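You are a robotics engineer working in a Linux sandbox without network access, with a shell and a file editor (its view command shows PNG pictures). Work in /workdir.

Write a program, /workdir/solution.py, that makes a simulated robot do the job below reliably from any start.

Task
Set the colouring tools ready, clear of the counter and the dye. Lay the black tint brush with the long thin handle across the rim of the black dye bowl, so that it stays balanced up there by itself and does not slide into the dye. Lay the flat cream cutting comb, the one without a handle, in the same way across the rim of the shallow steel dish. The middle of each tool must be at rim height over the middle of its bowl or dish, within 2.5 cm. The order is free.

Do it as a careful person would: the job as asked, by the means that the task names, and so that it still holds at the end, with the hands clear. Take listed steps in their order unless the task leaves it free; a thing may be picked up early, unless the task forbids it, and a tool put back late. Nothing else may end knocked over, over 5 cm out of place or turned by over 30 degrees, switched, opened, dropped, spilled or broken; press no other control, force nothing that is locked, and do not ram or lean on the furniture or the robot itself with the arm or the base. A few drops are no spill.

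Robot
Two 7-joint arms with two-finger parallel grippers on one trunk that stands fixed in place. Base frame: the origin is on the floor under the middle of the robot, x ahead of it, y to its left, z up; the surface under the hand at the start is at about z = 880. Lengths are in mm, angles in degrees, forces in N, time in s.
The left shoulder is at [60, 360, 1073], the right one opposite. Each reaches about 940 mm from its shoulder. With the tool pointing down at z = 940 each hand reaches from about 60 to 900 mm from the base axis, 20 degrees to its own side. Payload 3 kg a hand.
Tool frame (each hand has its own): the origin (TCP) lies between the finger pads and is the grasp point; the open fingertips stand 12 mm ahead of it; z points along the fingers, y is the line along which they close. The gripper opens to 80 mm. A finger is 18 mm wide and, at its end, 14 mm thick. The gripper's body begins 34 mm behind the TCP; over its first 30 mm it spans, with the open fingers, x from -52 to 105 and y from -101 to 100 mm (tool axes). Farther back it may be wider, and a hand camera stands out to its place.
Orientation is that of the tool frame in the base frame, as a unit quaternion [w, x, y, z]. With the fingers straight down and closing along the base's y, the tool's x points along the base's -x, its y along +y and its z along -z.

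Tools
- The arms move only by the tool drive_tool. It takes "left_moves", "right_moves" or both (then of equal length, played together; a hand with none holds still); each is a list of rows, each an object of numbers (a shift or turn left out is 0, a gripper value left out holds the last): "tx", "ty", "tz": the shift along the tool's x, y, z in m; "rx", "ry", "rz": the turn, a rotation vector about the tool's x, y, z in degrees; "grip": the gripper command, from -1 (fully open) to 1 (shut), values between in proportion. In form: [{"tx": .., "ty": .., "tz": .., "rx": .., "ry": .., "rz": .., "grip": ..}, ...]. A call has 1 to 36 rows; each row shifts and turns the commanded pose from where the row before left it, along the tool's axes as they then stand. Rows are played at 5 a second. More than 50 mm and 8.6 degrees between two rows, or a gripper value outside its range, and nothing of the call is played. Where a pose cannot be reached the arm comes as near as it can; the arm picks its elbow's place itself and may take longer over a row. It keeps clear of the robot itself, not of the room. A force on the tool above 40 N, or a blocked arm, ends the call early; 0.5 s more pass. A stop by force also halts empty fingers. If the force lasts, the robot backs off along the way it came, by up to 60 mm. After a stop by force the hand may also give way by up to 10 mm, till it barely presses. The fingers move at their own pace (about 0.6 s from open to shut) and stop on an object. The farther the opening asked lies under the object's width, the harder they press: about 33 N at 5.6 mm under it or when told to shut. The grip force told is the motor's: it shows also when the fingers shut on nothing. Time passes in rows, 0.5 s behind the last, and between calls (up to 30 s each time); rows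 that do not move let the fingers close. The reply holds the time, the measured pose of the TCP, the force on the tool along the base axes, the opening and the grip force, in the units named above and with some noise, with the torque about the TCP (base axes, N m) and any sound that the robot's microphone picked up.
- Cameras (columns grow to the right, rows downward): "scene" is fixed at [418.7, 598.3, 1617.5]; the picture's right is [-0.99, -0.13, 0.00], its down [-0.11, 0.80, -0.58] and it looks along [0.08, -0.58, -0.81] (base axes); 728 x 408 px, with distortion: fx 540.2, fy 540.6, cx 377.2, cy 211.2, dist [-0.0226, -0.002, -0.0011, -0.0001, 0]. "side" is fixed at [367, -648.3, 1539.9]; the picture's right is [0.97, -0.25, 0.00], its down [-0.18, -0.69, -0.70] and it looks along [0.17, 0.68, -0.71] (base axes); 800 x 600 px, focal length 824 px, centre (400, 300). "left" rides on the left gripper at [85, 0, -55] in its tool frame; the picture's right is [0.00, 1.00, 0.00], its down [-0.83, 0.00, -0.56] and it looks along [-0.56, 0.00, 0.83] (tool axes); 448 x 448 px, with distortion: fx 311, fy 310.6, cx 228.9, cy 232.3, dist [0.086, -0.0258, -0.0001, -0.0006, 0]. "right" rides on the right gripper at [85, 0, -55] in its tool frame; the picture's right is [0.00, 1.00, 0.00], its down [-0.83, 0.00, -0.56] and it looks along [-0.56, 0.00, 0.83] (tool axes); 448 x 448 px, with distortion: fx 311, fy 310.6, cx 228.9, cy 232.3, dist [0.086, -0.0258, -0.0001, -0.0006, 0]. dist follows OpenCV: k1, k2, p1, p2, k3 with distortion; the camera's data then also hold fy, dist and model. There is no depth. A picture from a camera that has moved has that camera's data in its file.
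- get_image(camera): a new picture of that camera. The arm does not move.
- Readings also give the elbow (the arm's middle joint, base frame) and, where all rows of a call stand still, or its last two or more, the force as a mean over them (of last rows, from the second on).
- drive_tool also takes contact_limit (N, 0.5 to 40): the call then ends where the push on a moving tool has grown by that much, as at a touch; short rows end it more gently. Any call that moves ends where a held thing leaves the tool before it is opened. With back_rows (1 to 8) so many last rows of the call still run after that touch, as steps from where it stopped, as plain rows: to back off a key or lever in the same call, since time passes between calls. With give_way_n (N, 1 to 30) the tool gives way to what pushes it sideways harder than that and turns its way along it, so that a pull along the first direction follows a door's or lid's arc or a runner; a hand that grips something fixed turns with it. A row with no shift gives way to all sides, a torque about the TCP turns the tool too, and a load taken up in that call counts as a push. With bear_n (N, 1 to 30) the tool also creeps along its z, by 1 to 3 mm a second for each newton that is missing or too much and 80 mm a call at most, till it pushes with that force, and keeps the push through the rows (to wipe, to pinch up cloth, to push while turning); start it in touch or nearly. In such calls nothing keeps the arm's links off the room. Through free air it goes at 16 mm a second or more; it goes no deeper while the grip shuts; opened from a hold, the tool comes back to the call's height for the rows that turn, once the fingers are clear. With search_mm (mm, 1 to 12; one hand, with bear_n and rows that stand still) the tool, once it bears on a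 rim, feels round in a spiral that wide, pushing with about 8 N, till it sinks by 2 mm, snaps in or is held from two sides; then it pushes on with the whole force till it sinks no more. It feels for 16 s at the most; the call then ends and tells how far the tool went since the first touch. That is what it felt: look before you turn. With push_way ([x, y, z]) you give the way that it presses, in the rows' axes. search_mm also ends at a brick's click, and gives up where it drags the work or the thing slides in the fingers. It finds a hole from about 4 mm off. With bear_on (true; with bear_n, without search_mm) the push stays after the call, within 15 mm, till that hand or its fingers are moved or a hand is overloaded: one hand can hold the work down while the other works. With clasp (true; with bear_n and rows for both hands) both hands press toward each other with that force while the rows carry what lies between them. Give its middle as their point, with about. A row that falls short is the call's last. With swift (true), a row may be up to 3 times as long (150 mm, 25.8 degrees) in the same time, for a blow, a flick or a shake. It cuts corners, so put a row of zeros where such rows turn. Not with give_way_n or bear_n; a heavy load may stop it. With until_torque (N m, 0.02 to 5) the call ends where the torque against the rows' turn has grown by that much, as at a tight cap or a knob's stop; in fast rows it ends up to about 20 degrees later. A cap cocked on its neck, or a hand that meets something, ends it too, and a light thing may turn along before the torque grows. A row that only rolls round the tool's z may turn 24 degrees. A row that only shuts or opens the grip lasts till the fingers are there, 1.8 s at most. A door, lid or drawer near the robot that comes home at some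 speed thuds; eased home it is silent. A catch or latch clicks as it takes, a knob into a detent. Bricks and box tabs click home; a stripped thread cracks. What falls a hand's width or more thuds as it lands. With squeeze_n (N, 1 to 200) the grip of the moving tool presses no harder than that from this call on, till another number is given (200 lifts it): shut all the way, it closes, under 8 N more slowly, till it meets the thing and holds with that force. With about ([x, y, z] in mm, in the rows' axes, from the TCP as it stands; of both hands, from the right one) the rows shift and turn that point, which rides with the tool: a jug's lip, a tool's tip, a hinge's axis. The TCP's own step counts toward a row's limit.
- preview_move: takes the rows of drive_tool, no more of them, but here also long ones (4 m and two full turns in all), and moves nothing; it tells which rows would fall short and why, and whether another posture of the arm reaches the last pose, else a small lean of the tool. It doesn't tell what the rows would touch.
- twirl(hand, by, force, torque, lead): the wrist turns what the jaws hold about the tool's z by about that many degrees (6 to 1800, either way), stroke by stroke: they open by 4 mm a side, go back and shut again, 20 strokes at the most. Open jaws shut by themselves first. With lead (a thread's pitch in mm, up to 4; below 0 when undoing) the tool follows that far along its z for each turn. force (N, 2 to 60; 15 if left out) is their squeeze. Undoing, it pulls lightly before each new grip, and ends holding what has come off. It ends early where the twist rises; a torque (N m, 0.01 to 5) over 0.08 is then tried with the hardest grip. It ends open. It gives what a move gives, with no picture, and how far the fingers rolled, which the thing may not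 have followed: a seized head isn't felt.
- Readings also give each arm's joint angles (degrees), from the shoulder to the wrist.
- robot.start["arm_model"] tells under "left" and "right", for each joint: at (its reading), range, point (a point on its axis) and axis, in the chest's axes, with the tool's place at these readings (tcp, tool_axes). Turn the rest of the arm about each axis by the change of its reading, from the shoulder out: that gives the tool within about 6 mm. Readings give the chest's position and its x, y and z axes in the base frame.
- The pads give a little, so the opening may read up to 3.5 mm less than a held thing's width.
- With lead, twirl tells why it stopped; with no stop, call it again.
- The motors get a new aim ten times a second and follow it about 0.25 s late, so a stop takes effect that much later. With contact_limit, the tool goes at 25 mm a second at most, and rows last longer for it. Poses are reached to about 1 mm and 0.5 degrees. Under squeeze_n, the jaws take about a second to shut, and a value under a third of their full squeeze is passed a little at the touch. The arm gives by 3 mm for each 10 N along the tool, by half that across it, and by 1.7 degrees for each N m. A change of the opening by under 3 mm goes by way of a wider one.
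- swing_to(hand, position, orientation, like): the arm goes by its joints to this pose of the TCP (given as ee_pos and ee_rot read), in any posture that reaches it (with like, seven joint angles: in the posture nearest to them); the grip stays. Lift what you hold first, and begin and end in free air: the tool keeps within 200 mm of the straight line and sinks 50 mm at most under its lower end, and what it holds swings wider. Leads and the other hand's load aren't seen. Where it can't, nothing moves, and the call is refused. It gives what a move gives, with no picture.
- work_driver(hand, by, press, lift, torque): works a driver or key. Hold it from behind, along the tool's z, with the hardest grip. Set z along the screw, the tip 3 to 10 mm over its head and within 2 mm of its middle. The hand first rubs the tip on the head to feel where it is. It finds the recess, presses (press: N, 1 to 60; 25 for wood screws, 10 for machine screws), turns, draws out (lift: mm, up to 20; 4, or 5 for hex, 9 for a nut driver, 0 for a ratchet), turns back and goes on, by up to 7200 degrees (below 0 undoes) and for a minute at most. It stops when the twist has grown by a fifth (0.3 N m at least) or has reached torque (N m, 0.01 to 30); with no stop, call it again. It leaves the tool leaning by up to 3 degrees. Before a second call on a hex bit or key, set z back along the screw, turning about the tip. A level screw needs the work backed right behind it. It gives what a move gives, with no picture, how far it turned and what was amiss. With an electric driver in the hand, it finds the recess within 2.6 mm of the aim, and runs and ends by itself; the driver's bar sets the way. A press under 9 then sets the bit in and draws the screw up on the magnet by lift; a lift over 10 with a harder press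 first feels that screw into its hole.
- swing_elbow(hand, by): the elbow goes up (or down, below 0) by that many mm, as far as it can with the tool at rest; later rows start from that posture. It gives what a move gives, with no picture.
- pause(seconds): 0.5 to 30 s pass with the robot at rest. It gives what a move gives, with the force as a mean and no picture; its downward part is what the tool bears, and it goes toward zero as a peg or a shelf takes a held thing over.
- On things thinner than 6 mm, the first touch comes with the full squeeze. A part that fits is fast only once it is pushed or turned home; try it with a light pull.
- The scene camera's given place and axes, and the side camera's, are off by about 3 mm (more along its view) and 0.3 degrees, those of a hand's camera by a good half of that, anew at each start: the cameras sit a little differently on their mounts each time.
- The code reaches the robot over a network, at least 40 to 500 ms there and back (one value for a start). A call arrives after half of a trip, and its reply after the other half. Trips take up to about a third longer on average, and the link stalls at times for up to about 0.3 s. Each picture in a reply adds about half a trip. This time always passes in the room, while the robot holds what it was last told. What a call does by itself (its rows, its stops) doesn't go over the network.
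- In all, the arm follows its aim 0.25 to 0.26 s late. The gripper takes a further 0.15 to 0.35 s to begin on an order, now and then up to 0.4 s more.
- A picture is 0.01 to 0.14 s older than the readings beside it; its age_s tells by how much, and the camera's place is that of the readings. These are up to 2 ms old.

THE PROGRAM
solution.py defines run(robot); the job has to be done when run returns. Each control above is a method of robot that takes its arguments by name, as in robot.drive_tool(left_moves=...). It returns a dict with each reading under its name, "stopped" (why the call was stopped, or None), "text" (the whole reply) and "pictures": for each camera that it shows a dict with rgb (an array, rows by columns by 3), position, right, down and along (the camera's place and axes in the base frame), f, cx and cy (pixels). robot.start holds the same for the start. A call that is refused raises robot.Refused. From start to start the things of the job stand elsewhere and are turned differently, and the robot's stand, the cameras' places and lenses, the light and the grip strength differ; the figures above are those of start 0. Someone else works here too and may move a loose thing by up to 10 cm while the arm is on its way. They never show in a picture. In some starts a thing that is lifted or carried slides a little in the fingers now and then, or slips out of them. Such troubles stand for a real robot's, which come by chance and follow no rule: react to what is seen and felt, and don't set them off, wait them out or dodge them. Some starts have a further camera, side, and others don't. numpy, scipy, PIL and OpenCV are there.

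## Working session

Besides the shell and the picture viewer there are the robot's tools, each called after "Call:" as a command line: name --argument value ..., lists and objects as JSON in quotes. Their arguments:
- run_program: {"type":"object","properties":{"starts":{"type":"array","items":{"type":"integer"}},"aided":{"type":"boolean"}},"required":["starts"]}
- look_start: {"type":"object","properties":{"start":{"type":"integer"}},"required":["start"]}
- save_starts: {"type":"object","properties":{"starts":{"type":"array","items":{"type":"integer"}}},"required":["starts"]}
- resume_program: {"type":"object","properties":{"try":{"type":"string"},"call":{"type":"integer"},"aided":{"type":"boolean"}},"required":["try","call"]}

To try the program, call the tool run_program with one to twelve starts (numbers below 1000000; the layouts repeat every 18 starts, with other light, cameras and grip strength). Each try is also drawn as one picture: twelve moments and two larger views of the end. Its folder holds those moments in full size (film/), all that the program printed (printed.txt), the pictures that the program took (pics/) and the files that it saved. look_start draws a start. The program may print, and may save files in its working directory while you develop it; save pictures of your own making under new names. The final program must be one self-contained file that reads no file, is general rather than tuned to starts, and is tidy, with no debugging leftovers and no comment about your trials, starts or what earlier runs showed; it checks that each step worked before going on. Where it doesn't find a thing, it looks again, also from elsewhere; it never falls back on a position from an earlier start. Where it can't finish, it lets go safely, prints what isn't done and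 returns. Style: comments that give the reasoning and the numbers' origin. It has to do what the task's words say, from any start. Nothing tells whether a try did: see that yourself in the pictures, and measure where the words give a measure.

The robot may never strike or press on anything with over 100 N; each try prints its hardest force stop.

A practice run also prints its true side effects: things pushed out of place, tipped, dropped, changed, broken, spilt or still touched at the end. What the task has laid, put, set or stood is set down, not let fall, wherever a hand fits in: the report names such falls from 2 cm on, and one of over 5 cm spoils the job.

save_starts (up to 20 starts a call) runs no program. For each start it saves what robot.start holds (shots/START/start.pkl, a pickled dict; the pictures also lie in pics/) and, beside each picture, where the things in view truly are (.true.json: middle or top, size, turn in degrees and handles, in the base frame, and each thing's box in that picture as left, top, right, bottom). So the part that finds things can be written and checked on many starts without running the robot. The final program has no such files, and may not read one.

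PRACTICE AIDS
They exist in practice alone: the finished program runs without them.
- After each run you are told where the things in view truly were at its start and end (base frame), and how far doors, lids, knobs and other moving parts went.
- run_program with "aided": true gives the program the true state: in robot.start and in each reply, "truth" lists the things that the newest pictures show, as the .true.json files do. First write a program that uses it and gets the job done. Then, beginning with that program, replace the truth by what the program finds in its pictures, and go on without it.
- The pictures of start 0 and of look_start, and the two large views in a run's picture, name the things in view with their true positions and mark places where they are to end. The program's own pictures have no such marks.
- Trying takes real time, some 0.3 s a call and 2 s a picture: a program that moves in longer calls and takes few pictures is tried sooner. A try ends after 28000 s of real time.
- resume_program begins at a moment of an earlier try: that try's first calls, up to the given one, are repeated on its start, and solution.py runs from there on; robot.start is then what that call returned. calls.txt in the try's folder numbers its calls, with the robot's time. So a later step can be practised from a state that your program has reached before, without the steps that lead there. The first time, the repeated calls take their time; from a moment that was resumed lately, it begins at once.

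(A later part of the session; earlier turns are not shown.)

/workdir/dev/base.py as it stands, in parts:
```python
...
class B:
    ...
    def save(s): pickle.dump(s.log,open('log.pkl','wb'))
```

View /workdir/runs/019_start116/film.png

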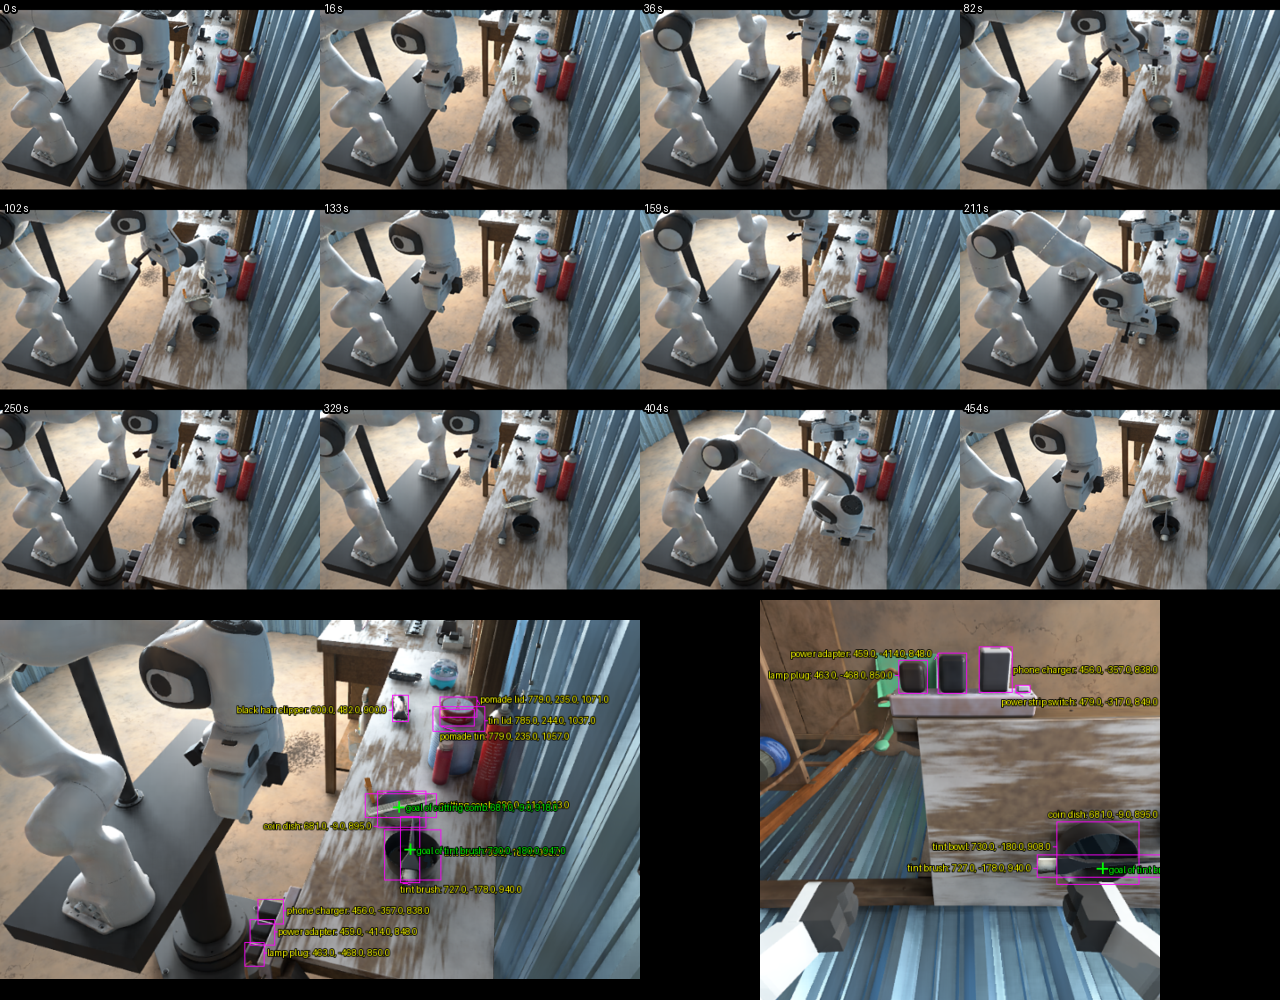

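View /workdir/runs/019_start117/film.png

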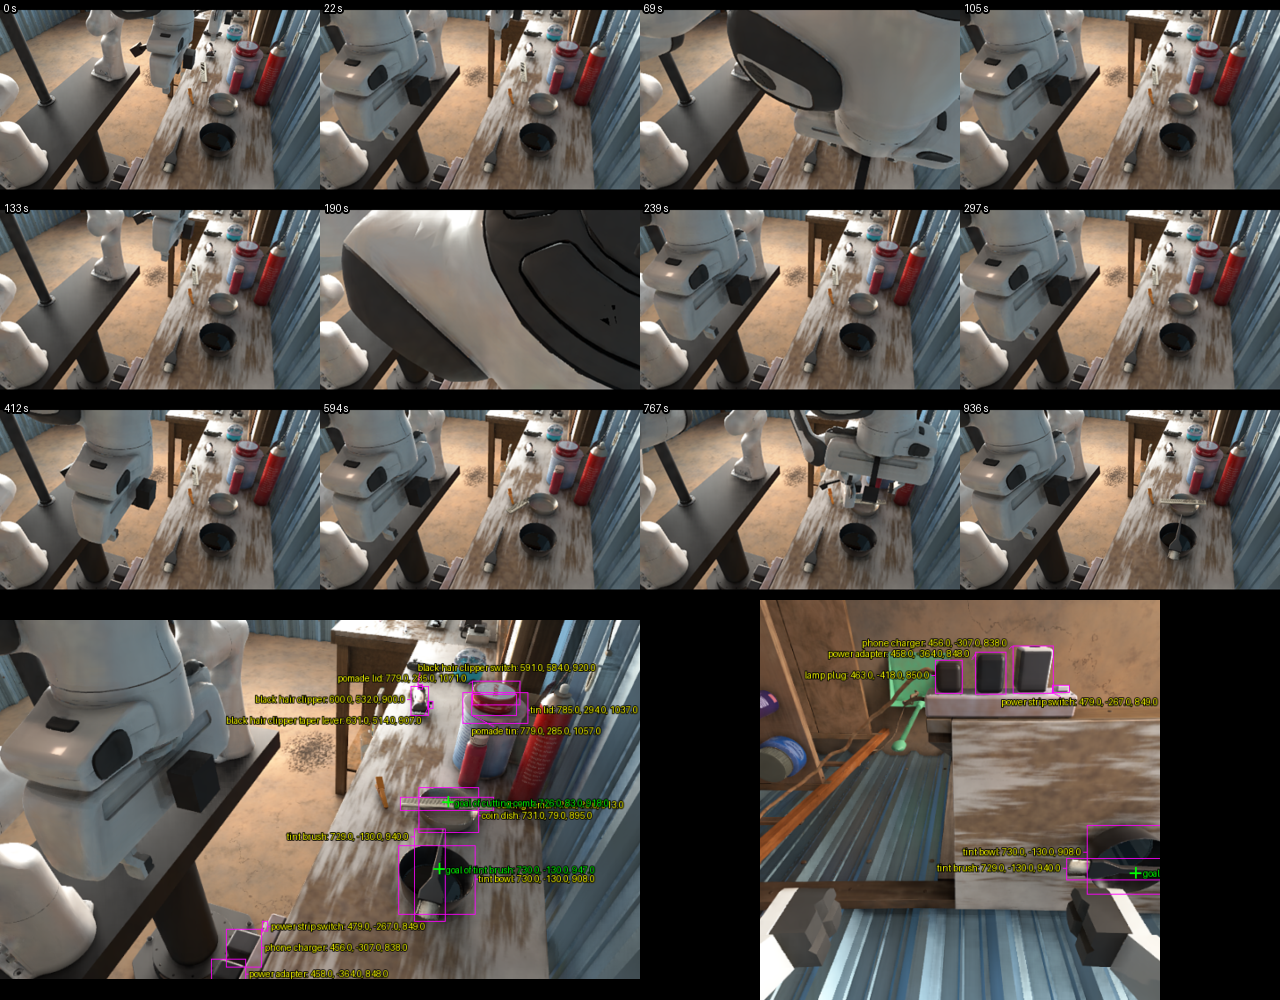

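```bash
cd /workdir && ls runs/019_start116 runs/019_start116/film && cat runs/019_start116/printed.txt && sed -n 1,240p runs/019_start116/calls.txt | cut -c1-160 | awk 'NR>70' | head -170
```

```text
runs/019_start116:
calls.txt
film
film.png
pics
printed.txt
solution.py

runs/019_start116/film:
00_0s.png
01_16s.png
02_36s.png
03_82s.png
04_102s.png
05_133s.png
06_159s.png
07_211s.png
08_250s.png
09_329s.png
10_404s.png
11_454s.png
The tint brush is not laid yet: the fingers did not close on it.
The tint brush is not laid yet: the right arm fell short.
71 141.4 s get_image
72 142.9 s drive_tool
73 143.1 s get_image
74 144.6 s drive_tool
75 144.9 s get_image
76 146.4 s drive_tool
77 146.7 s get_image
78 150.2 s drive_tool
79 151.5 s drive_tool
80 151.8 s get_image
81 153.3 s drive_tool
82 153.6 s get_image
83 155.1 s drive_tool
84 155.3 s get_image
85 156.9 s drive_tool
86 157.2 s get_image
87 158.7 s drive_tool
88 159.0 s get_image
89 160.6 s drive_tool
90 161.6 s drive_tool
91 161.9 s get_image
92 165.3 s drive_tool
93 184.7 s drive_tool
94 184.9 s get_image
95 186.9 s drive_tool
96 192.5 s drive_tool
97 193.4 s drive_tool
98 199.0 s drive_tool
99 205.8 s drive_tool
100 206.7 s drive_tool
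101 207.0 s get_image
102 209.1 s drive_tool
103 211.1 s drive_tool
104 216.9 s drive_tool
105 217.9 s drive_tool
106 219.0 s swing_elbow
107 224.6 s drive_tool
108 225.6 s drive_tool
109 226.6 s swing_elbow
110 228.4 s drive_tool
111 229.8 s drive_tool
112 230.0 s get_image
113 231.5 s drive_tool
114 231.8 s get_image
115 233.3 s drive_tool
116 233.6 s get_image
117 235.1 s drive_tool
118 235.4 s get_image
119 236.8 s drive_tool
120 237.2 s get_image
121 238.7 s drive_tool
122 238.9 s get_image
123 242.4 s drive_tool
124 243.4 s drive_tool
125 244.8 s drive_tool
126 245.7 s drive_tool
127 246.0 s get_image
128 247.5 s drive_tool
129 248.5 s drive_tool
130 248.8 s get_image
131 250.3 s drive_tool
132 250.6 s get_image
133 252.1 s drive_tool
134 253.2 s drive_tool
135 253.4 s get_image
136 254.9 s drive_tool
137 255.9 s drive_tool
138 256.2 s get_image
139 257.6 s drive_tool
140 258.6 s drive_tool
141 258.9 s get_image
142 262.4 s drive_tool
143 263.4 s drive_tool
144 280.5 s drive_tool
145 280.8 s get_image
146 282.6 s drive_tool
147 289.1 s drive_tool
148 291.0 s drive_tool
149 296.9 s drive_tool
150 297.9 s drive_tool
151 299.0 s swing_elbow
152 303.0 s drive_tool
153 304.0 s drive_tool
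154 306.3 s swing_elbow
155 308.1 s drive_tool
156 309.6 s drive_tool
157 309.9 s get_image
158 311.4 s drive_tool
159 312.3 s drive_tool
160 312.6 s get_image
161 314.1 s drive_tool
162 314.3 s get_image
163 315.8 s drive_tool
164 316.0 s get_image
165 317.5 s drive_tool
166 318.4 s drive_tool
167 318.7 s get_image
168 320.2 s drive_tool
169 320.5 s get_image
170 324.1 s drive_tool
171 325.5 s drive_tool
172 325.7 s get_image
173 327.2 s drive_tool
174 327.5 s get_image
175 329.0 s drive_tool
176 329.2 s get_image
177 330.7 s drive_tool
178 331.0 s get_image
179 332.5 s drive_tool
180 332.7 s get_image
181 334.2 s drive_tool
182 334.5 s get_image
183 338.0 s drive_tool
184 361.4 s drive_tool
185 362.4 s drive_tool
186 362.7 s get_image
187 364.4 s drive_tool
188 370.8 s drive_tool
189 376.6 s drive_tool
190 383.6 s drive_tool
191 384.5 s drive_tool
192 384.8 s get_image
193 386.5 s drive_tool
194 390.0 s drive_tool
195 392.1 s drive_tool
196 395.8 s drive_tool
197 402.3 s drive_tool
198 403.2 s drive_tool
199 404.2 s drive_tool
200 404.5 s get_image
201 406.2 s drive_tool
202 408.3 s drive_tool
203 414.1 s drive_tool
204 415.1 s drive_tool
205 416.2 s swing_elbow
206 420.6 s drive_tool
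207 421.5 s drive_tool
208 423.2 s swing_elbow
209 424.8 s drive_tool
210 426.2 s drive_tool
211 427.2 s drive_tool
212 427.5 s get_image
213 429.0 s drive_tool
214 429.2 s get_image
215 430.7 s drive_tool
216 431.0 s get_image
217 432.5 s drive_tool
218 432.7 s get_image
219 434.2 s drive_tool
220 434.5 s get_image
221 436.0 s drive_tool
222 436.4 s get_image
223 439.9 s drive_tool
224 441.3 s drive_tool
225 441.5 s get_image
226 443.0 s drive_tool
227 443.3 s get_image
228 444.8 s drive_tool
229 445.0 s get_image
230 446.6 s drive_tool
231 446.9 s get_image
232 448.4 s drive_tool
233 448.7 s get_image
234 450.2 s drive_tool
235 450.5 s get_image
236 453.9 s drive_tool
```

```bash
cd /workdir && sed -n 420,780p solution.py
```

```text
        steel and the comb's teeth fool it, and it smears a rim up to 35 mm outward."""
        tops = []
        for a, b, cloud in self.clouds:
            keep = np.ones(len(cloud), bool)
            for place in self.places.values():
                keep &= ~a.covers(place.hull(12), cloud) & ~b.covers(place.hull(12), cloud)
                if place.thing.round:
                    d = cloud - place.position
                    keep &= (np.hypot(d[:, 0], d[:, 1]) > place.thing.radius + 35) | (d[:, 2] > 10)
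            tops.append(self.tops(cloud[keep]))
        height = np.sort(tops, axis=0)[-2]  # two pairs of pictures must agree
        # What is taller than the vessels is gone round, never over. The ground behind it is unseen
        # and counts as taken, as do gaps of under 60 mm beside it.
        tall = np.maximum.accumulate(ndimage.binary_opening(height > 60), axis=0)
        tall = ndimage.minimum_filter1d(ndimage.maximum_filter1d(tall, 15, axis=1), 15, axis=1)
        # Stereo is good to about 8 mm in height: lower bumps are noise, and higher ones get that much more.
        self.top = np.where(tall, np.inf, np.where(ndimage.binary_opening(height > 8), height + 8, -np.inf))
        solid = self.top[..., None] > np.arange(self.SHAPE[2]) * self.CELL
        self.gap = (ndimage.distance_transform_edt(~solid, (1, 1, UPWARD)) * self.CELL).astype(np.float32)

    def clearance(self, points):
        """How far the points are from anything. Rims are known to the millimetre in height, so one
        that none of the points lies below is not in their way."""
        gap, lowest = self.gap[self.cells(points)], points[..., 2].min()
        for thing, place in self.places.items():
            if not thing.round or lowest < thing.rim_z - 1:
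                gap = np.minimum(gap, place.distance(points))
        return gap

    def mark_vessels(self, pictures):
        for picture, (thing, place) in itertools.product(pictures, self.places.items()):
            if thing.round:
                picture.mark(place.hull(2), VESSEL)

    def possible(self, place):
        """Whether a thing could be there: over the counter, and in no vessel or tall thing."""
        cell = self.cells(place.position[:2])
        if place.thing.round:
            others = [other.position[:2] for other in self.places.values() if other.thing.round]
            return self.inland[cell] > 30 and all(np.linalg.norm(place.position[:2] - other) > 100 for other in others)
        return self.inland[cell] > 0 and self.top[cell] < np.inf

    def find_things(self, cameras, disturbed):
        """Fill places from the pictures. disturbed tells where tools were last that may have fallen."""
        middle, span = (710, 0), (290, 540)  # as far as the hands reach over the counter
        self.places = {}
        for vessel in (BOWL, DISH):
            place = locate(cameras, vessel, middle, span, [(vessel.rim_z, 0, 0)], self.possible)
            if place and place.score > vessel.sure:
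                self.places[vessel] = place
        self.mark_vessels(sum(cameras, []))
        self.map_clutter()
        vessels = list(self.places.values())
        for tool, _ in JOBS:
            headings = np.arange(0, tool.period, 3.0)
            found = [locate(cameras, tool, middle, span, [(COUNTER_Z, h, 0) for h in headings], self.possible)]
            for rim in vessels:
                poses = [(rim.position[2], h, 0) for h in headings]
                found.append(locate(cameras, tool, rim.position, (55, 55), poses, self.possible))
            best = max(filter(None, found), key=lambda place: place.score, default=None)
            if tool in disturbed:
                # A fallen tool may lean on something, its lower end on the counter or held up a little.
                poses = [(COUNTER_Z + foot + tool.length / 2 * abs(np.sin(np.radians(pitch))), heading, pitch)
                         for foot in (1, 10, 20) for heading in headings for pitch in range(-30, 31, 5)]
                place = locate(cameras, tool, disturbed[tool], (90, 90), poses, self.possible, leaning=True)
                # With so many more poses to choose from, it has to fit clearly better than a level one.
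                if place and (best is None or place.score > best.score + 0.06):
                    best, place.propped = place, True
            if best and best.score > tool.sure:
                self.places[tool] = best
        self.map_clutter()


# -------------------------------------------------------------------------------------- planning

SURVEY_Z = COUNTER_Z + 330  # above the bottles and cans, and low enough to see the comb's edges sharply
HOVER = 65  # the empty hand comes and goes this far above a tool, which clears the higher rim
LIFT = 42  # a tool is carried this far above its rest: room for it to droop by 14 degrees, yet a fall of under 50
CAMERA = np.array([85, 0, -55])  # in the tool frame; it looks 34 degrees forward of the fingers


def hand_axes(yaw, tilt):
    """Fingers down, closing along y, at yaw 0; a tilt above 0 raises the camera's side."""
    return turn_z(yaw) @ np.diag([-1.0, 1.0, -1.0]) @ turn_y(tilt)


def box_points(x, y, z, spacing=17):
    """Points on a box's faces, but for the one at its least z."""
    ticks = [np.linspace(low, high, int(np.ceil((high - low) / spacing)) + 1) for low, high in (x, y, z)]
    grid = np.stack(np.meshgrid(*ticks, indexing="ij"), -1)
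    inner = np.zeros(grid.shape[:3], bool)
    inner[1:-1, 1:-1, :-1] = True
    return grid[~inner]


def hand_parts(opening):
    """The hand as convex parts in the tool frame, from its description and measured in pictures of it."""
    tip, root = opening / 2 + 15, opening / 2 + 27
    fingers = [box_points((-10, 10), (-tip, tip), (11, 12)), box_points((-11, 11), (-root, root), (-20, -19))]
    body = [box_points((-19, 19), (-102, 102), (-108, -34), 25), box_points((-19, 19), (-102, 102), (-35, -34), 13),
            box_points((-32, 32), (-45, 45), (-50, -49))]
    flange = [(46 * np.cos(a), 46 * np.sin(a), z) for a in np.radians(range(0, 360, 30)) for z in (-110, -200, -285)]
    socket = box_points((-52, -32), (-17, 17), (-82, -46))
    camera = box_points((73, 107), (-14, 14), (-85, -52))
    buttons = box_points((-75, -30), (30, 75), (-150, -113), 25)
    return [np.vstack(fingers), np.vstack(body), np.array(flange), socket, camera, buttons]


class Carrier:
    """A hand and its load as one rigid body that moves level. A state is the (x, y, z, yaw) of its
    origin: the TCP, or else the middle of the underside of the tool that it holds or goes for."""

    def __init__(self, arm, tilt, opening, tcp=(0, 0, 0), load=()):
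        self.arm, self.tilt, self.tcp = arm, tilt, np.array(tcp, float)
        self.axes = hand_axes(0, tilt)
        self.points = np.vstack([self.tcp + np.vstack(hand_parts(opening)) @ self.axes.T, *load])

    @staticmethod
    def carried(states, points):
        states, (x, y, z) = np.asarray(states, np.float32), np.asarray(points, np.float32).T
        c, s = np.cos(np.radians(states[:, 3:])), np.sin(np.radians(states[:, 3:]))
        return np.stack([c * x - s * y, s * x + c * y, 0 * c + z], -1) + states[:, None, :3]

    def pose(self, state):
        """The hand's (x, y, z, yaw, tilt) in a state."""
        return np.r_[state[:3] + turn_z(state[3]) @ self.tcp, state[3], self.tilt]

    def skeleton(self, states):
        """The TCP, the wrist and points from there to the shoulder. By the arm's model the wrist lies
        207 mm behind the TCP and 88 mm off the tool's axis, on the shoulder's side."""
        tcp, back = np.moveaxis(self.carried(states, [self.tcp, self.tcp - 207 * self.axes[:, 2]]), 1, 0)
        axis, out = (tcp - back) / 207, back - self.arm.shoulder
        out = out - axis * np.sum(out * axis, 1, keepdims=True)
        wrist = back - 88 * out / np.linalg.norm(out, axis=1, keepdims=True)
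        return np.concatenate([tcp[:, None], np.linspace(wrist, self.arm.shoulder, 8, axis=1)], 1)

    def strain(self, states):
        """A cost for nearing the arm's limits. The wrist gets 720 mm from the shoulder at most, and the
        last joint lets the hand's yaw go from 209 degrees inward to 119 outward of the arm's bearing."""
        reach = self.skeleton(states)[:, 1] - self.arm.shoulder
        stretch = np.linalg.norm(reach, axis=1)
        roll = self.arm.side * (states[:, 3] - np.degrees(np.arctan2(reach[:, 1], reach[:, 0])))
        spare = np.minimum(roll + 209, 119 - roll)
        cost = (np.maximum(stretch - 670, 0) / 25) ** 2 + (np.maximum(25 - spare, 0) / 15) ** 2
        return np.where((stretch < 708) & (stretch > 250) & (spare > 6), cost, np.inf)

    def cost(self, room, states):
        """The strain, and a cost for coming within 35 mm of anything; 5 mm is the error of the map."""
        cost = self.strain(states)
        reached = np.flatnonzero(np.isfinite(cost))
        for first in range(0, len(reached), 1000):
            chunk = reached[first:first + 1000]
            forearm = room.gap[room.cells(self.skeleton(states[chunk])[:, 1:4])].min(1) - 85  # its radius, amply
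            gap = np.minimum(room.clearance(self.carried(states[chunk], self.points)).min(1), forearm)
            cost[chunk] += np.where(gap > 5, (np.maximum(35 - gap, 0) / 12) ** 2, np.inf)
        return cost


class Grip:
    """A way to hold a tool by its edges: where along it, which way round, and how the hand leans to it.

    The fingertips end level with the tool's underside, so that they stay above the counter and the
    rim. A propped tool's height is less sure, so there they reach 6 mm deeper. A sliding grip has the
    shut fingertips on the tool's back instead; it fits in where the 200 mm wide hand cannot straddle it.
    """

    def __init__(self, arm, place, site, flip, tilt, sliding=False):
        tool, lean, turn = place.thing, np.radians(tilt), turn_z(-flip)
        self.arm, self.tool, self.flip, self.sliding = arm, tool, flip, sliding
        self.key, self.width = (arm, tool, site, flip), tool.width_at(site)
        self.cost = tool.sites[site] + (tilt / 14) ** 2  # a leaning pad holds by its corner only
        if sliding:
            self.opening, self.depth, self.lift = 0, -tool.thickness, 0
        else:  # 12 mm a side is over twice the error of a tool's place
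            self.opening, self.depth, self.lift = self.width + 24, 6 * place.propped, LIFT
        # The fingertips are 12 mm ahead of the TCP, and their corners 9 mm to either side.
        tcp = turn @ [site, 0, -self.depth] + [12 * np.sin(lean), 0, 12 * np.cos(lean) + 9 * abs(np.sin(lean))]
        slope = -place.pitch if flip else place.pitch
        self.empty = Carrier(arm, tilt - slope, self.opening, turn_y(-slope) @ tcp)
        self.loaded = Carrier(arm, tilt, self.opening, tcp, [tool.footprint @ turn.T])
        # On the way it may swing down in the fingers, and must not sweep things along then.
        sag = np.outer(np.abs(tool.footprint[:, 0] - site) / tool.length, [0, 0, self.lift])
        # The map swells things by up to 10 mm, so a hemmed-in tool gets out only if its middle line alone counts.
        load = tool.footprint[1::3] if sliding else tool.footprint - sag
        self.drooping = Carrier(arm, tilt, self.opening, tcp, [load @ turn.T])

    def rate(self, room, carrier, spots, yaw):
        """The cost and the state at each spot (x, y, z, heading, cost) of the tool, with the wrist
        wound either way round from the yaw at which it comes."""
        states = np.array([np.c_[spots[:, :3], (spots[:, 3] + self.flip) % 360 - turn] for turn in (0, 360)])
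        costs = spots[:, 4] + np.abs(states[..., 3] - yaw) / 200
        costs += [carrier.strain(wound + [0, 0, HOVER, 0]) for wound in states]
        reached = np.isfinite(costs)
        costs[reached] += carrier.cost(room, states[reached])
        return costs.min(0), states[costs.argmin(0), np.arange(len(spots))]

    def best_state(self, room, carrier, spots, yaw):
        costs, states = self.rate(room, carrier, spots, yaw)
        return costs.min(), states[costs.argmin()]


def spots_across(rim):
    """A tool may lie across a rim at any heading. 10 mm off the middle is a last resort."""
    shifts = [(0, 0, 0)] + [(*(10 * normal), 8) for normal in rim.thing.normals[::15]]
    x, y, z = rim.position
    return np.array([(x + dx, y + dy, z, heading, cost) for dx, dy, cost in shifts for heading in range(0, 360, 5)])


def spots_aside(room, tool, near, headings=range(0, 360, 30)):
    """Spots well inside the counter, the better the more room they leave and the nearer they are."""
    cells = np.argwhere(room.inland[::4, ::4] > 30) * 4
    states = np.array([(*(room.CORNER[:2] + room.CELL * cell), COUNTER_Z, heading)
                       for cell in cells for heading in headings])
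    points = Carrier.carried(states, tool.footprint)
    gap, inland = room.clearance(points).min(1), room.inland[room.cells(points[..., :2])].min(1)
    cost = (np.maximum(80 - gap, 0) / 30) ** 2 + (np.maximum(60 - inland, 0) / 20) ** 2
    cost += np.linalg.norm(states[:, :3] - near, axis=1) / 200
    spots = np.c_[states, np.where((gap > 10) & (inland > 20), cost, np.inf)]
    return spots[np.argsort(spots[:, 4])[:1000]]


def spots_free(room, arms, place):
    """Spots within a short slide of a hemmed-in tool, rated also by how well it can be gripped there."""
    tool = place.thing
    spots = spots_aside(room, tool, place.position, [place.heading])
    distance = np.linalg.norm(spots[:, :3] - place.position, axis=1)
    spots[:, 4] += np.where((distance > 20) & (distance < 150), distance / 50, np.inf)
    grips = [Grip(arm, place, site, flip, 0) for arm, site, flip in itertools.product(arms, tool.sites, (0, 180))]
    spots[:, 4] = np.min([grip.rate(room, grip.empty, spots, 0)[0] + grip.cost for grip in grips], axis=0)
    return spots


def plan_path(room, carrier, start, goal, over_counter=False):
    """Close states from start to goal, all at the goal's height and clear of everything, or None.
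    A load had better stay over the counter, in case it slips."""
    start = np.r_[start[:2], goal[2], start[3]]

    def costs(states):
        outside = np.maximum(60 - room.inland[room.cells(states[:, :2])], 0)
        return carrier.cost(room, states) + over_counter * (outside / 15) ** 2

    def length(step):
        return np.linalg.norm(step * [1, 1, 1, 1.5], axis=-1)  # a degree moves a tool's end by about 1.5 mm

    def leg(a, b, spacing):
        return np.linspace(a, b, int(length(b - a) / spacing) + 2)[1:]

    def leg_cost(a, b):
        return (length(b - a) + 1e-6) * (1 + costs(leg(a, b, 8)).mean())

    if leg_cost(start, goal) <= (length(goal - start) + 1) * (1.2 + costs(np.array([start, goal])).max()) < np.inf:
        return np.vstack([start, leg(start, goal, 18)])
    # Else the cheapest way on a lattice of x, y and yaw that holds both ends and some room around them.
    ticks = []
    for k, step, around in ((0, 20, 160), (1, 20, 100), (3, 15, 45)):
        (low, high), beyond = sorted((start[k], goal[k])), np.arange(step, around + 1, step)
        between = np.linspace(low, high, int((high - low) / step) + 2)
        ticks.append(np.unique(np.r_[low - beyond, between, high + beyond]))
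    x, y, yaw = np.meshgrid(*ticks, indexing="ij")
    states = np.stack([x, y, np.full_like(x, goal[2]), yaw], -1).reshape(-1, 4)
    first, last = (np.argmin(length(states - end)) for end in (start, goal))
    cost = costs(states)
    cost[first] = min(cost[first], 10)  # the hand is there already, however tight it is
    index = np.arange(len(states)).reshape(x.shape)
    neighbours = np.lib.stride_tricks.sliding_window_view(np.pad(index, 1, constant_values=-1), (3, 3, 3))
    a, b = np.repeat(index, 27), neighbours.ravel()
    keep = (b > a) & np.isfinite(cost[a] + cost[b])
    a, b = a[keep], b[keep]
    weights = length(states[a] - states[b]) * (1 + (cost[a] + cost[b]) / 2) + 1e-6
    graph = sparse.csr_matrix((weights, (a, b)), (len(states),) * 2)
    total, onward = dijkstra(graph, directed=False, indices=last, return_predecessors=True)
    if np.isinf(total[first]):
        return None
    nodes = [first]
    while nodes[-1] != last:
        nodes.append(onward[nodes[-1]])
    # Cut the lattice's corners wherever that costs no more.
    path = [start]
    while len(nodes) > 1:
        cuts = (k for k in range(len(nodes) - 1, 1, -1)
                if leg_cost(states[nodes[0]], states[nodes[k]]) <= 1.03 * (total[nodes[0]] - total[nodes[k]]))
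        nodes = nodes[next(cuts, 1):]
        path.extend(leg(path[-1], states[nodes[0]], 18))


def plan_transfer(room, arms, place, spots, failures, sliding=False):
    """The best (grip, pick, way, lay) that takes a tool from its place to one of the spots, or None."""
    tool, here = place.thing, np.array([[*place.position, place.heading, 0]])
    picks, plans = [], []
    # Sliding fingers may stand any way round, and lean till the camera is 10 mm above the counter.
    flips, most = (range(0, 360, 30), 30) if sliding else ((0, 180), 20)
    for arm, site, flip, tilt in itertools.product(arms, tool.sites, flips, range(-most, most + 1, 10)):
        grip = Grip(arm, place, site, flip, tilt, sliding)
        if abs(grip.empty.tilt) <= most + 5:
            cost, pick = grip.best_state(room, grip.empty, here, 0)
            # One failure may be chance; a grip that has failed twice gives way to others.
            picks.append((cost + grip.cost + 0.8 * failures[grip.key] ** 2, grip, pick))
    for cost, grip, pick in sorted(picks, key=lambda option: option[0]):
        if cost + spots[:, 4].min() >= min([plan[0] for plan in plans], default=np.inf):
            break
        lay_cost, lay = grip.best_state(room, grip.loaded, spots, pick[3])
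        if cost + lay_cost < min([plan[0] for plan in plans], default=np.inf):
            height = max(pick[2] + tool.length / 2 * abs(place.axes[2, 0]), lay[2]) + grip.lift
            way = plan_path(room, grip.drooping, pick, np.r_[lay[:2], height, lay[3]], True)
            if way is not None:
                plans.append((cost + lay_cost, grip, pick, way, lay))
    return plans[-1][1:] if plans else None


def plan_viewpoint(room, watcher, rim, worker, way):
    """A pose from which the idle hand sees much of a rim past the working hand at the end of its way,
    and keeps 250 mm from that arm all along it."""
    busy = cKDTree(worker.skeleton(way)[..., :2].reshape(-1, 2))
    hand = cKDTree(worker.carried(way[-1:], worker.points)[0])
    circle = rim.position + np.pad(rim.thing.points[::3], ((0, 0), (0, 1)))
    options = []
    for back, out in itertools.product(range(0, 251, 50), range(120, 541, 60)):
        state = np.array([rim.position[0] - back, rim.position[1] + watcher.side * out, SURVEY_Z,
                          -watcher.side * np.degrees(np.arctan2(out, back))])
        slant = np.arctan2(np.hypot(back, out) + CAMERA[0], SURVEY_Z - CAMERA[2] - rim.position[2])
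        viewer = Carrier(watcher, 36 - np.degrees(slant), watcher.opening)
        camera = viewer.carried([state], [viewer.axes @ CAMERA])[0, 0]
        rays = np.linspace(circle, camera, 25)
        seen = np.mean((hand.query(rays)[0].min(0) > 15) & (room.gap[room.cells(rays)].min(0) > 0))
        crowding = max(250 - busy.query(viewer.skeleton([state])[0, :, :2])[0].min(), 0) / 10
        dimness = np.linalg.norm(camera - rim.position) / 100 / (seen + 0.05)
        options.append((dimness + crowding + viewer.cost(room, state[None])[0], viewer.pose(state)))
    return min(options, key=lambda option: option[0])[1]


# ---------------------------------------------------------------------------------------- moving


class Setback(Exception):
    """A step did not work; the job goes on from a fresh survey."""


def row(shift, turn):
    return dict(zip(("tx", "ty", "tz", "rx", "ry", "rz"), map(float, (*shift / 1000, *turn))))


def turn_between(a, b):
    return Rotation.from_matrix(a.T @ b).as_rotvec(degrees=True)


class Arm:
    """A pose is (x, y, z, yaw, tilt). Rows add to the commanded pose, so that is kept, as aim."""

    def __init__(self, robot, name):
        self.robot, self.name, self.side = robot, name, 1 if name == "left" else -1
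        self.shoulder = np.add(robot.start["chest position"], robot.start["arm_model"][name]["point"][0])
        self.rest = np.array([480, 400 * self.side, SURVEY_Z, 0, 0])  # out of the other hand's way and view
        self.read(robot.start)
        self.aim = self.pose()

    def read(self, reply):
        w, x, y, z = reply[self.name + "_ee_rot"]
        self.axes = Rotation.from_quat([x, y, z, w]).as_matrix()
        self.position = np.array(reply[self.name + "_ee_pos"], float)
        self.roll = reply[self.name + "_joint angles"][6]
```

```bash
cd /workdir && sed -n 780,1095p solution.py
```

```text
        self.roll = reply[self.name + "_joint angles"][6]
        self.opening = reply[self.name + "_grip_width"]
        # The motor's force shows on nothing too; the thinnest grip reads 3.5 mm or more.
        self.holding = reply[self.name + "_grasp_force"] > 5 and self.opening > 2

    def pose(self):
        """The measured pose. Its yaw runs on past 180 degrees, the way the last joint is wound."""
        x, y, _ = self.position - self.shoulder
        yaw = np.degrees(np.arctan2(-self.axes[0, 1], self.axes[1, 1]))
        yaw += 360 * np.round((np.degrees(np.arctan2(y, x)) + self.side * self.roll - yaw) / 360)
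        return np.r_[self.position, yaw, np.degrees(np.arcsin(self.axes[2, 0]))]

    def at_height(self, z):
        return np.r_[self.aim[:2], z, self.aim[3:]]

    def rows_to(self, poses, step):
        """Rows through the poses, each of at most step mm and 6 degrees."""
        rows = []
        for pose in poses:
            change = pose - self.aim
            count = int(max(np.linalg.norm(change[:3]) / step, np.linalg.norm(change[3:]) / 6)) + 1
            for _ in range(count):
                axes, self.aim = hand_axes(*self.aim[3:]), self.aim + change / count
                rows.append(row(axes.T @ change[:3] / count, turn_between(axes, hand_axes(*self.aim[3:]))))
        return rows

    def play(self, rows, **options):
        """Play the rows; returns why they were stopped, or None."""
        for first in range(0, len(rows), 36):
            try:
                reply = self.robot.drive_tool(**{self.name + "_moves": rows[first:first + 36]}, **options)
            except self.robot.Refused as refusal:
                self.aim = self.pose()
                raise Setback(f"the {self.name} arm refused: {refusal}") from refusal
            self.read(reply)
            if reply["stopped"]:
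                self.aim = self.pose()
                return reply["stopped"]
        return None

    def move(self, *poses, step=30):
        """Go through the poses, and see that the last is reached."""
        rows = self.rows_to(poses, step)
        for _ in range(3):
            stopped = self.play(rows)
            if stopped:
                raise Setback(f"the {self.name} arm was stopped: {stopped}")
            shift, turn = self.aim[:3] - self.position, turn_between(self.axes, hand_axes(*self.aim[3:]))
            # Poses are reached to 1 mm and 0.5 degrees; a few times that is drift, and more is a limit.
            miss = max(np.linalg.norm(shift), np.linalg.norm(turn) / 0.5)
            if miss < 3.5:
                return
            if miss > 16:
                break
            rows = [row(self.axes.T @ shift, turn)]
        self.aim = self.pose()
        raise Setback(f"the {self.name} arm fell short")

    def feel_down(self, z):
        """Go down to z unless something is touched first; returns the height of that touch, or None.

        The last 20 mm are made at 3 mm/s and end at 1.5 N, just above the noise, since little more
        would tip a vessel by its rim. The hand ends about 0.7 mm higher, where its fingers move freely.
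        """
        touch = None
        for height, step, limit in ((z + 20, 2, 2), (z, 0.6, 1.5)):
            if self.aim[2] > height and self.play(self.rows_to([self.at_height(height)], step), contact_limit=limit):
                z = touch = self.position[2]
                break
        # Each move lands some 0.6 mm off by chance, so only half the error is made up at a time. Fingers that
        # shut on the counter jam, so at least 0.3 mm must stay free; the margin above that grows with each miss.
        for margin in np.linspace(0.4, 0.9, 10):
            error = z + 0.3 + margin - self.position[2]
            if abs(error) < margin:
                break
            self.play(self.rows_to([self.at_height(self.aim[2] + error / 2)], 5))
        return touch

    def set_opening(self, opening):
        self.play([{"grip": float(1 - opening / 40)}, {}])

    def raise_elbow(self):
        """The elbow creeps outward and down with every round trip, toward the shoulder's limits."""
        with contextlib.suppress(self.robot.Refused):
            self.read(self.robot.swing_elbow(hand=self.name, by=200))

    def look(self):
        data = self.robot.get_image(camera=self.name)["pictures"][self.name]
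        return Picture(data, (self.position, self.axes, self.opening))

    def sweep(self, x):
        """Pictures across this hand's half of the counter, 70 mm apart: a fifth of their height, good for stereo."""
        pictures = []
        for y in range(380, 29, -70):
            self.move(np.array([x, self.side * y, SURVEY_Z, 0, 5]))
            pictures.append(self.look())
        self.move(self.rest)
        return pictures


# --------------------------------------------------------------------------------------- the job

TOLERANCE = 17  # the 25 mm asked, less what the cameras may be off
TRIES = 8  # for each tool; a mishap takes one or two


class Job:
    def __init__(self, robot):
        self.arms = [Arm(robot, "left"), Arm(robot, "right")]
        self.room = None
        self.last_at = {}  # where each tool was last seen or held
        self.fallen = set()  # the tools that have left the hand unasked and not been picked up since
        self.failures = collections.Counter()

    def run(self):
        tries = dict.fromkeys(JOBS, TRIES)
        undone = list(JOBS)
        while True:
            try:
                self.survey()
                undone, seen = [job for job in JOBS if not self.done(*job)], True
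            except Setback as setback:
                print(f"The survey failed: {setback}.")
                seen = False
            job = next((job for job in undone if tries[job]), None)
            if job is None:
                break
            tries[job] -= 1
            try:
                if seen:
                    self.transfer(*job)
            except Setback as setback:
                print(f"The {job[0].name} is not laid yet: {setback}.")
        for tool, vessel in undone:
            print(f"Not done: the {tool.name} is not seen to lie across the middle of the {vessel.name}.")

    def done(self, tool, vessel):
        place, rim = self.room.places.get(tool), self.room.places.get(vessel)
        if not place or not rim:
            return False
        offset = place.position - rim.position
        # Within what the fit is good to, it must lie level and on the rim: not in the vessel, nor on something else.
        return np.hypot(*offset[:2]) < TOLERANCE and abs(offset[2]) < 7 and abs(place.pitch) < 4

    def survey(self):
        for arm in self.arms:
            self.park(arm)
        cameras = [arm.sweep(550) for arm in self.arms]
        room = Room([pair for pictures in cameras for pair in zip(pictures, pictures[1:])])
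        room.find_things(cameras, {})
        if self.fallen or len(room.places) < 2 * len(JOBS):
            # Look from farther out and farther back as well, and for tools that do not lie level.
            cameras = [pictures + arm.sweep(630) + arm.sweep(460) for arm, pictures in zip(self.arms, cameras)]
            doubtful = [tool for tool in self.last_at if tool in self.fallen or tool not in room.places]
            room.find_things(cameras, {tool: self.last_at[tool] for tool in doubtful})
        self.last_at.update({tool: place.position for tool, place in room.places.items() if not tool.round})
        self.room = room

    def glide(self, arm, goal):
        """Bring the empty hand to a pose by a way that would be clear even at the lower end's height."""
        start = arm.aim
        carrier = Carrier(arm, max(start[4], goal[4], key=abs), arm.opening)
        path = plan_path(self.room, carrier, start[:4], np.r_[goal[:2], min(start[2], goal[2]), goal[3]])
        if path is None:
            raise Setback(f"there is no clear way for the {arm.name} hand")
        poses = np.linspace(start, goal, max(len(path), 2))
        poses[:, [0, 1, 3]] = path[:, [0, 1, 3]]
        arm.move(*poses[1:])

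    def park(self, arm):
        if self.room:
            with contextlib.suppress(Setback):
                self.glide(arm, arm.rest)
        # With no map or no way through it, go straight up as far as the arm will, and then across.
        if arm.aim[2] < SURVEY_Z - 5:
            arm.play(arm.rows_to([arm.at_height(SURVEY_Z)], 15))
            arm.aim = arm.pose()
        arm.move(arm.rest)
        arm.raise_elbow()
        if arm.opening < 75:
            arm.set_opening(80)

    def transfer(self, tool, vessel):
        """Lay the tool across the vessel. If it is propped up, or no one grip serves at both ends of
        the way, lay it flat on a free part of the counter instead, for the next try. If there is no
        room to grip it at all, slide it out."""
        room = self.room
        for thing in (tool, vessel):
            if thing not in room.places:
                raise Setback(f"the {thing.name} is not to be seen")
        place, rim = room.places.pop(tool), room.places[vessel]
        plan_to = functools.partial(plan_transfer, room, self.arms, place, failures=self.failures)
        direct = not place.propped and plan_to(spots_across(rim))
        plan = direct or plan_to(spots_aside(room, tool, rim.position))
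        if not plan and place.position[2] < COUNTER_Z + 1:
            plan = plan_to(spots_free(room, self.arms, place), sliding=True)
        if not plan:
            raise Setback("there is no clear grip on it")
        grip, pick, way, lay = plan
        watch = direct and self.post_watcher(grip, place, rim, np.vstack([way, lay]))
        try:
            self.reach_for(grip, pick)
            if grip.sliding:
                self.slide(grip, way)
            else:
                self.pick(grip, place, way[0])
                if not self.carry(grip, way, lay) or (watch and not watch()):
                    self.put_aside(grip, rim)
        except Setback:
            self.failures[grip.key] += 1
            if grip.arm.holding:  # set it down on whatever is below, rather than drop it
                grip.arm.feel_down(COUNTER_Z + grip.loaded.tcp[2] - 3)
            raise
        finally:
            self.let_go(grip)

    def post_watcher(self, grip, place, rim, way):
        """Let the idle hand watch the vessel, which the working hand hides from its own camera and
        which someone may move. Returns a function that tells whether it is still in place."""
        arm, watcher = grip.arm, next(other for other in self.arms if other is not grip.arm)
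        self.glide(watcher, plan_viewpoint(self.room, watcher, rim, grip.loaded, way))
        before = watcher.look()
        before.mark(place.hull(3), HIDDEN)
        if not still_fits(before, rim):
            raise Setback(f"the {rim.thing.name} has been moved")

        def watch():
            after = watcher.look()
            after.mark(self.held(grip).hull(6), HIDDEN)
            for part in hand_parts(arm.opening):
                after.mark(arm.position + part @ arm.axes.T, HIDDEN)
            return stands_still(before, after, rim)

        return watch

    @staticmethod
    def held(grip):
        """The place of a tool that is held level."""
        yaw = grip.arm.aim[3]
        return Place(grip.tool, grip.arm.position - turn_z(yaw) @ grip.loaded.tcp, yaw - grip.flip)

    def reach_for(self, grip, state):
        """Bring the fingers down beside the tool, or onto its back for a sliding grip."""
        arm, pose = grip.arm, grip.empty.pose(state)
        arm.set_opening(grip.opening)
        self.glide(arm, pose + [0, 0, HOVER, 0, 0])
        # At a tool on the counter the fingers feel for their height; on a rim there may be nothing to feel.
        touch = arm.feel_down(pose[2] - 3 * (state[2] < COUNTER_Z + 1))
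        if touch and touch > pose[2] + abs(grip.depth) + 2.5:
            raise Setback("a finger came down on something")
        if grip.sliding and (not touch or touch < pose[2] - 2):
            raise Setback("the fingers did not come down on it")

    @staticmethod
    def slide(grip, way):
        """Draw the tool over the counter with 4 N on its back: the pads hold it better than the wood does."""
        arm = grip.arm
        poses = np.array([grip.loaded.pose(state) for state in way[1:]])
        poses[:, 2] = arm.aim[2]
        stopped = arm.play([{}] * 5 + arm.rows_to(poses, 5), bear_n=4)  # a second at rest builds up the push
        arm.aim = arm.pose()
        if stopped:
            raise Setback(f"the {arm.name} arm was stopped: {stopped}")

    def pick(self, grip, place, lifted):
        arm = grip.arm
        if not place.propped:
            # The fingers would not notice if someone had moved it along its own length meanwhile.
            picture = arm.look()
            self.room.mark_vessels([picture])
            if not still_fits(picture, place):
                raise Setback("it has been moved")
        arm.set_opening(0)
        if not arm.holding or abs(arm.opening - grip.width) > 5 + grip.depth:  # the pads give by up to 3.5 mm
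            raise Setback("the fingers did not close on it")
        self.fallen.add(grip.tool)  # until it is let go on purpose
        arm.move(grip.empty.pose(lifted), step=8)

    def carry(self, grip, way, goal):
        """Take the tool along the way and lower it at the goal; returns whether it was felt to rest."""
        arm = grip.arm
        try:
            arm.move(*map(grip.loaded.pose, way))
            touch = arm.feel_down(grip.loaded.pose(goal)[2] - 3)
        finally:
            self.last_at[grip.tool] = self.held(grip).position
        if not arm.holding:
            raise Setback("it slipped from the fingers")
        return touch is not None

    def put_aside(self, grip, rim):
        """The vessel is not where it was. It may be up to 100 mm away, so lay the tool on the counter beyond that."""
        arm, room, vessel = grip.arm, self.room, rim.thing
        print(f"The {vessel.name} is no longer under the {grip.tool.name}, which is put aside.")
        room.places[vessel] = Place(Vessel(vessel.name, vessel.radius + 100, vessel.rim_z - COUNTER_Z, 0), rim.position)
        start = np.r_[self.held(grip).position[:2], vessel.rim_z + LIFT, arm.aim[3]]
        arm.move(grip.loaded.pose(start), step=8)
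        cost, goal = grip.best_state(room, grip.loaded, spots_aside(room, grip.tool, rim.position), start[3])
        way = plan_path(room, grip.drooping, start, np.r_[goal[:2], start[2], goal[3]], True) if cost < np.inf else None
        if way is None:
            raise Setback("there is no free place for it")
        self.carry(grip, way, goal)

    def let_go(self, grip):
        """Open just enough to clear the tool by 7 mm a side, and rise straight up from it."""
        arm = grip.arm
        if arm.holding:
            arm.set_opening(arm.opening + 15)
            self.fallen.discard(grip.tool)
        arm.move(arm.at_height(min(arm.aim[2] + HOVER, SURVEY_Z)), step=12)


def run(robot):
    Job(robot).run()
```

```bash
cd /workdir && ls runs/019_start116/pics | grep png | tr '\n' ' ' | cut -c1-2500; echo; cut -c1-80 runs/019_start117/calls.txt | awk '$4=="get_image"{next}{print}' | sed -n 1,5p; ls runs/019_start117/pics | grep -c png
```

```text
000_left.png 000_right.png 000_scene.png 000_side.png 010_left.png 012_left.png 014_left.png 017_left.png 020_left.png 022_left.png 027_right.png 031_right.png 034_right.png 036_right.png 039_right.png 041_right.png 047_right.png 058_left.png 069_right.png 083_left.png 085_left.png 088_left.png 090_left.png 092_left.png 094_left.png 098_right.png 100_right.png 102_right.png 104_right.png 107_right.png 110_right.png 114_left.png 122_right.png 135_left.png 137_left.png 139_left.png 141_left.png 144_left.png 146_left.png 151_right.png 154_right.png 157_right.png 160_right.png 163_right.png 166_right.png 171_left.png 184_left.png 187_left.png 190_left.png 192_left.png 195_left.png 197_left.png 200_right.png 202_right.png 204_right.png 207_right.png 209_right.png 211_right.png 216_left.png 223_right.png 232_left.png 245_left.png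 247_left.png 249_left.png 251_left.png 253_left.png 255_left.png 258_right.png 260_right.png 262_right.png 264_right.png 266_right.png 269_right.png 

1 1.9 s drive_tool
2 4.4 s drive_tool
3 5.5 s swing_elbow
4 7.0 s drive_tool
5 9.6 s drive_tool
173
```

```bash
cd /workdir && python3 - <<'E'
from PIL import Image, ImageDraw
d='runs/019_start116/'
names=['pics/104_right.png','pics/122_right.png','pics/160_right.png','pics/223_right.png']
W=Image.new('RGB',(448*4,448+450))
for k,n in enumerate(names):
    im=Image.open(d+n).convert('RGB'); ImageDraw.Draw(im).text((4,4),n,fill='yellow'); W.paste(im,(448*k,0))
for k,n in enumerate(['runs/019_start116/film/06_159s.png','runs/019_start116/film/07_211s.png','runs/019_start116/film/08_250s.png','runs/019_start117/film/09_594s.png']):
    im=Image.open(n).convert('RGB'); w,h=im.size
    im=im.crop((int(w*.45),int(h*.35),int(w*.45)+int(h*.6),int(h*.95))).resize((448,448)); ImageDraw.Draw(im).text((4,4),n,fill='yellow'); W.paste(im,(448*k,450))
W.save('/tmp/v116.png')
E
```

```text
(no output)
```

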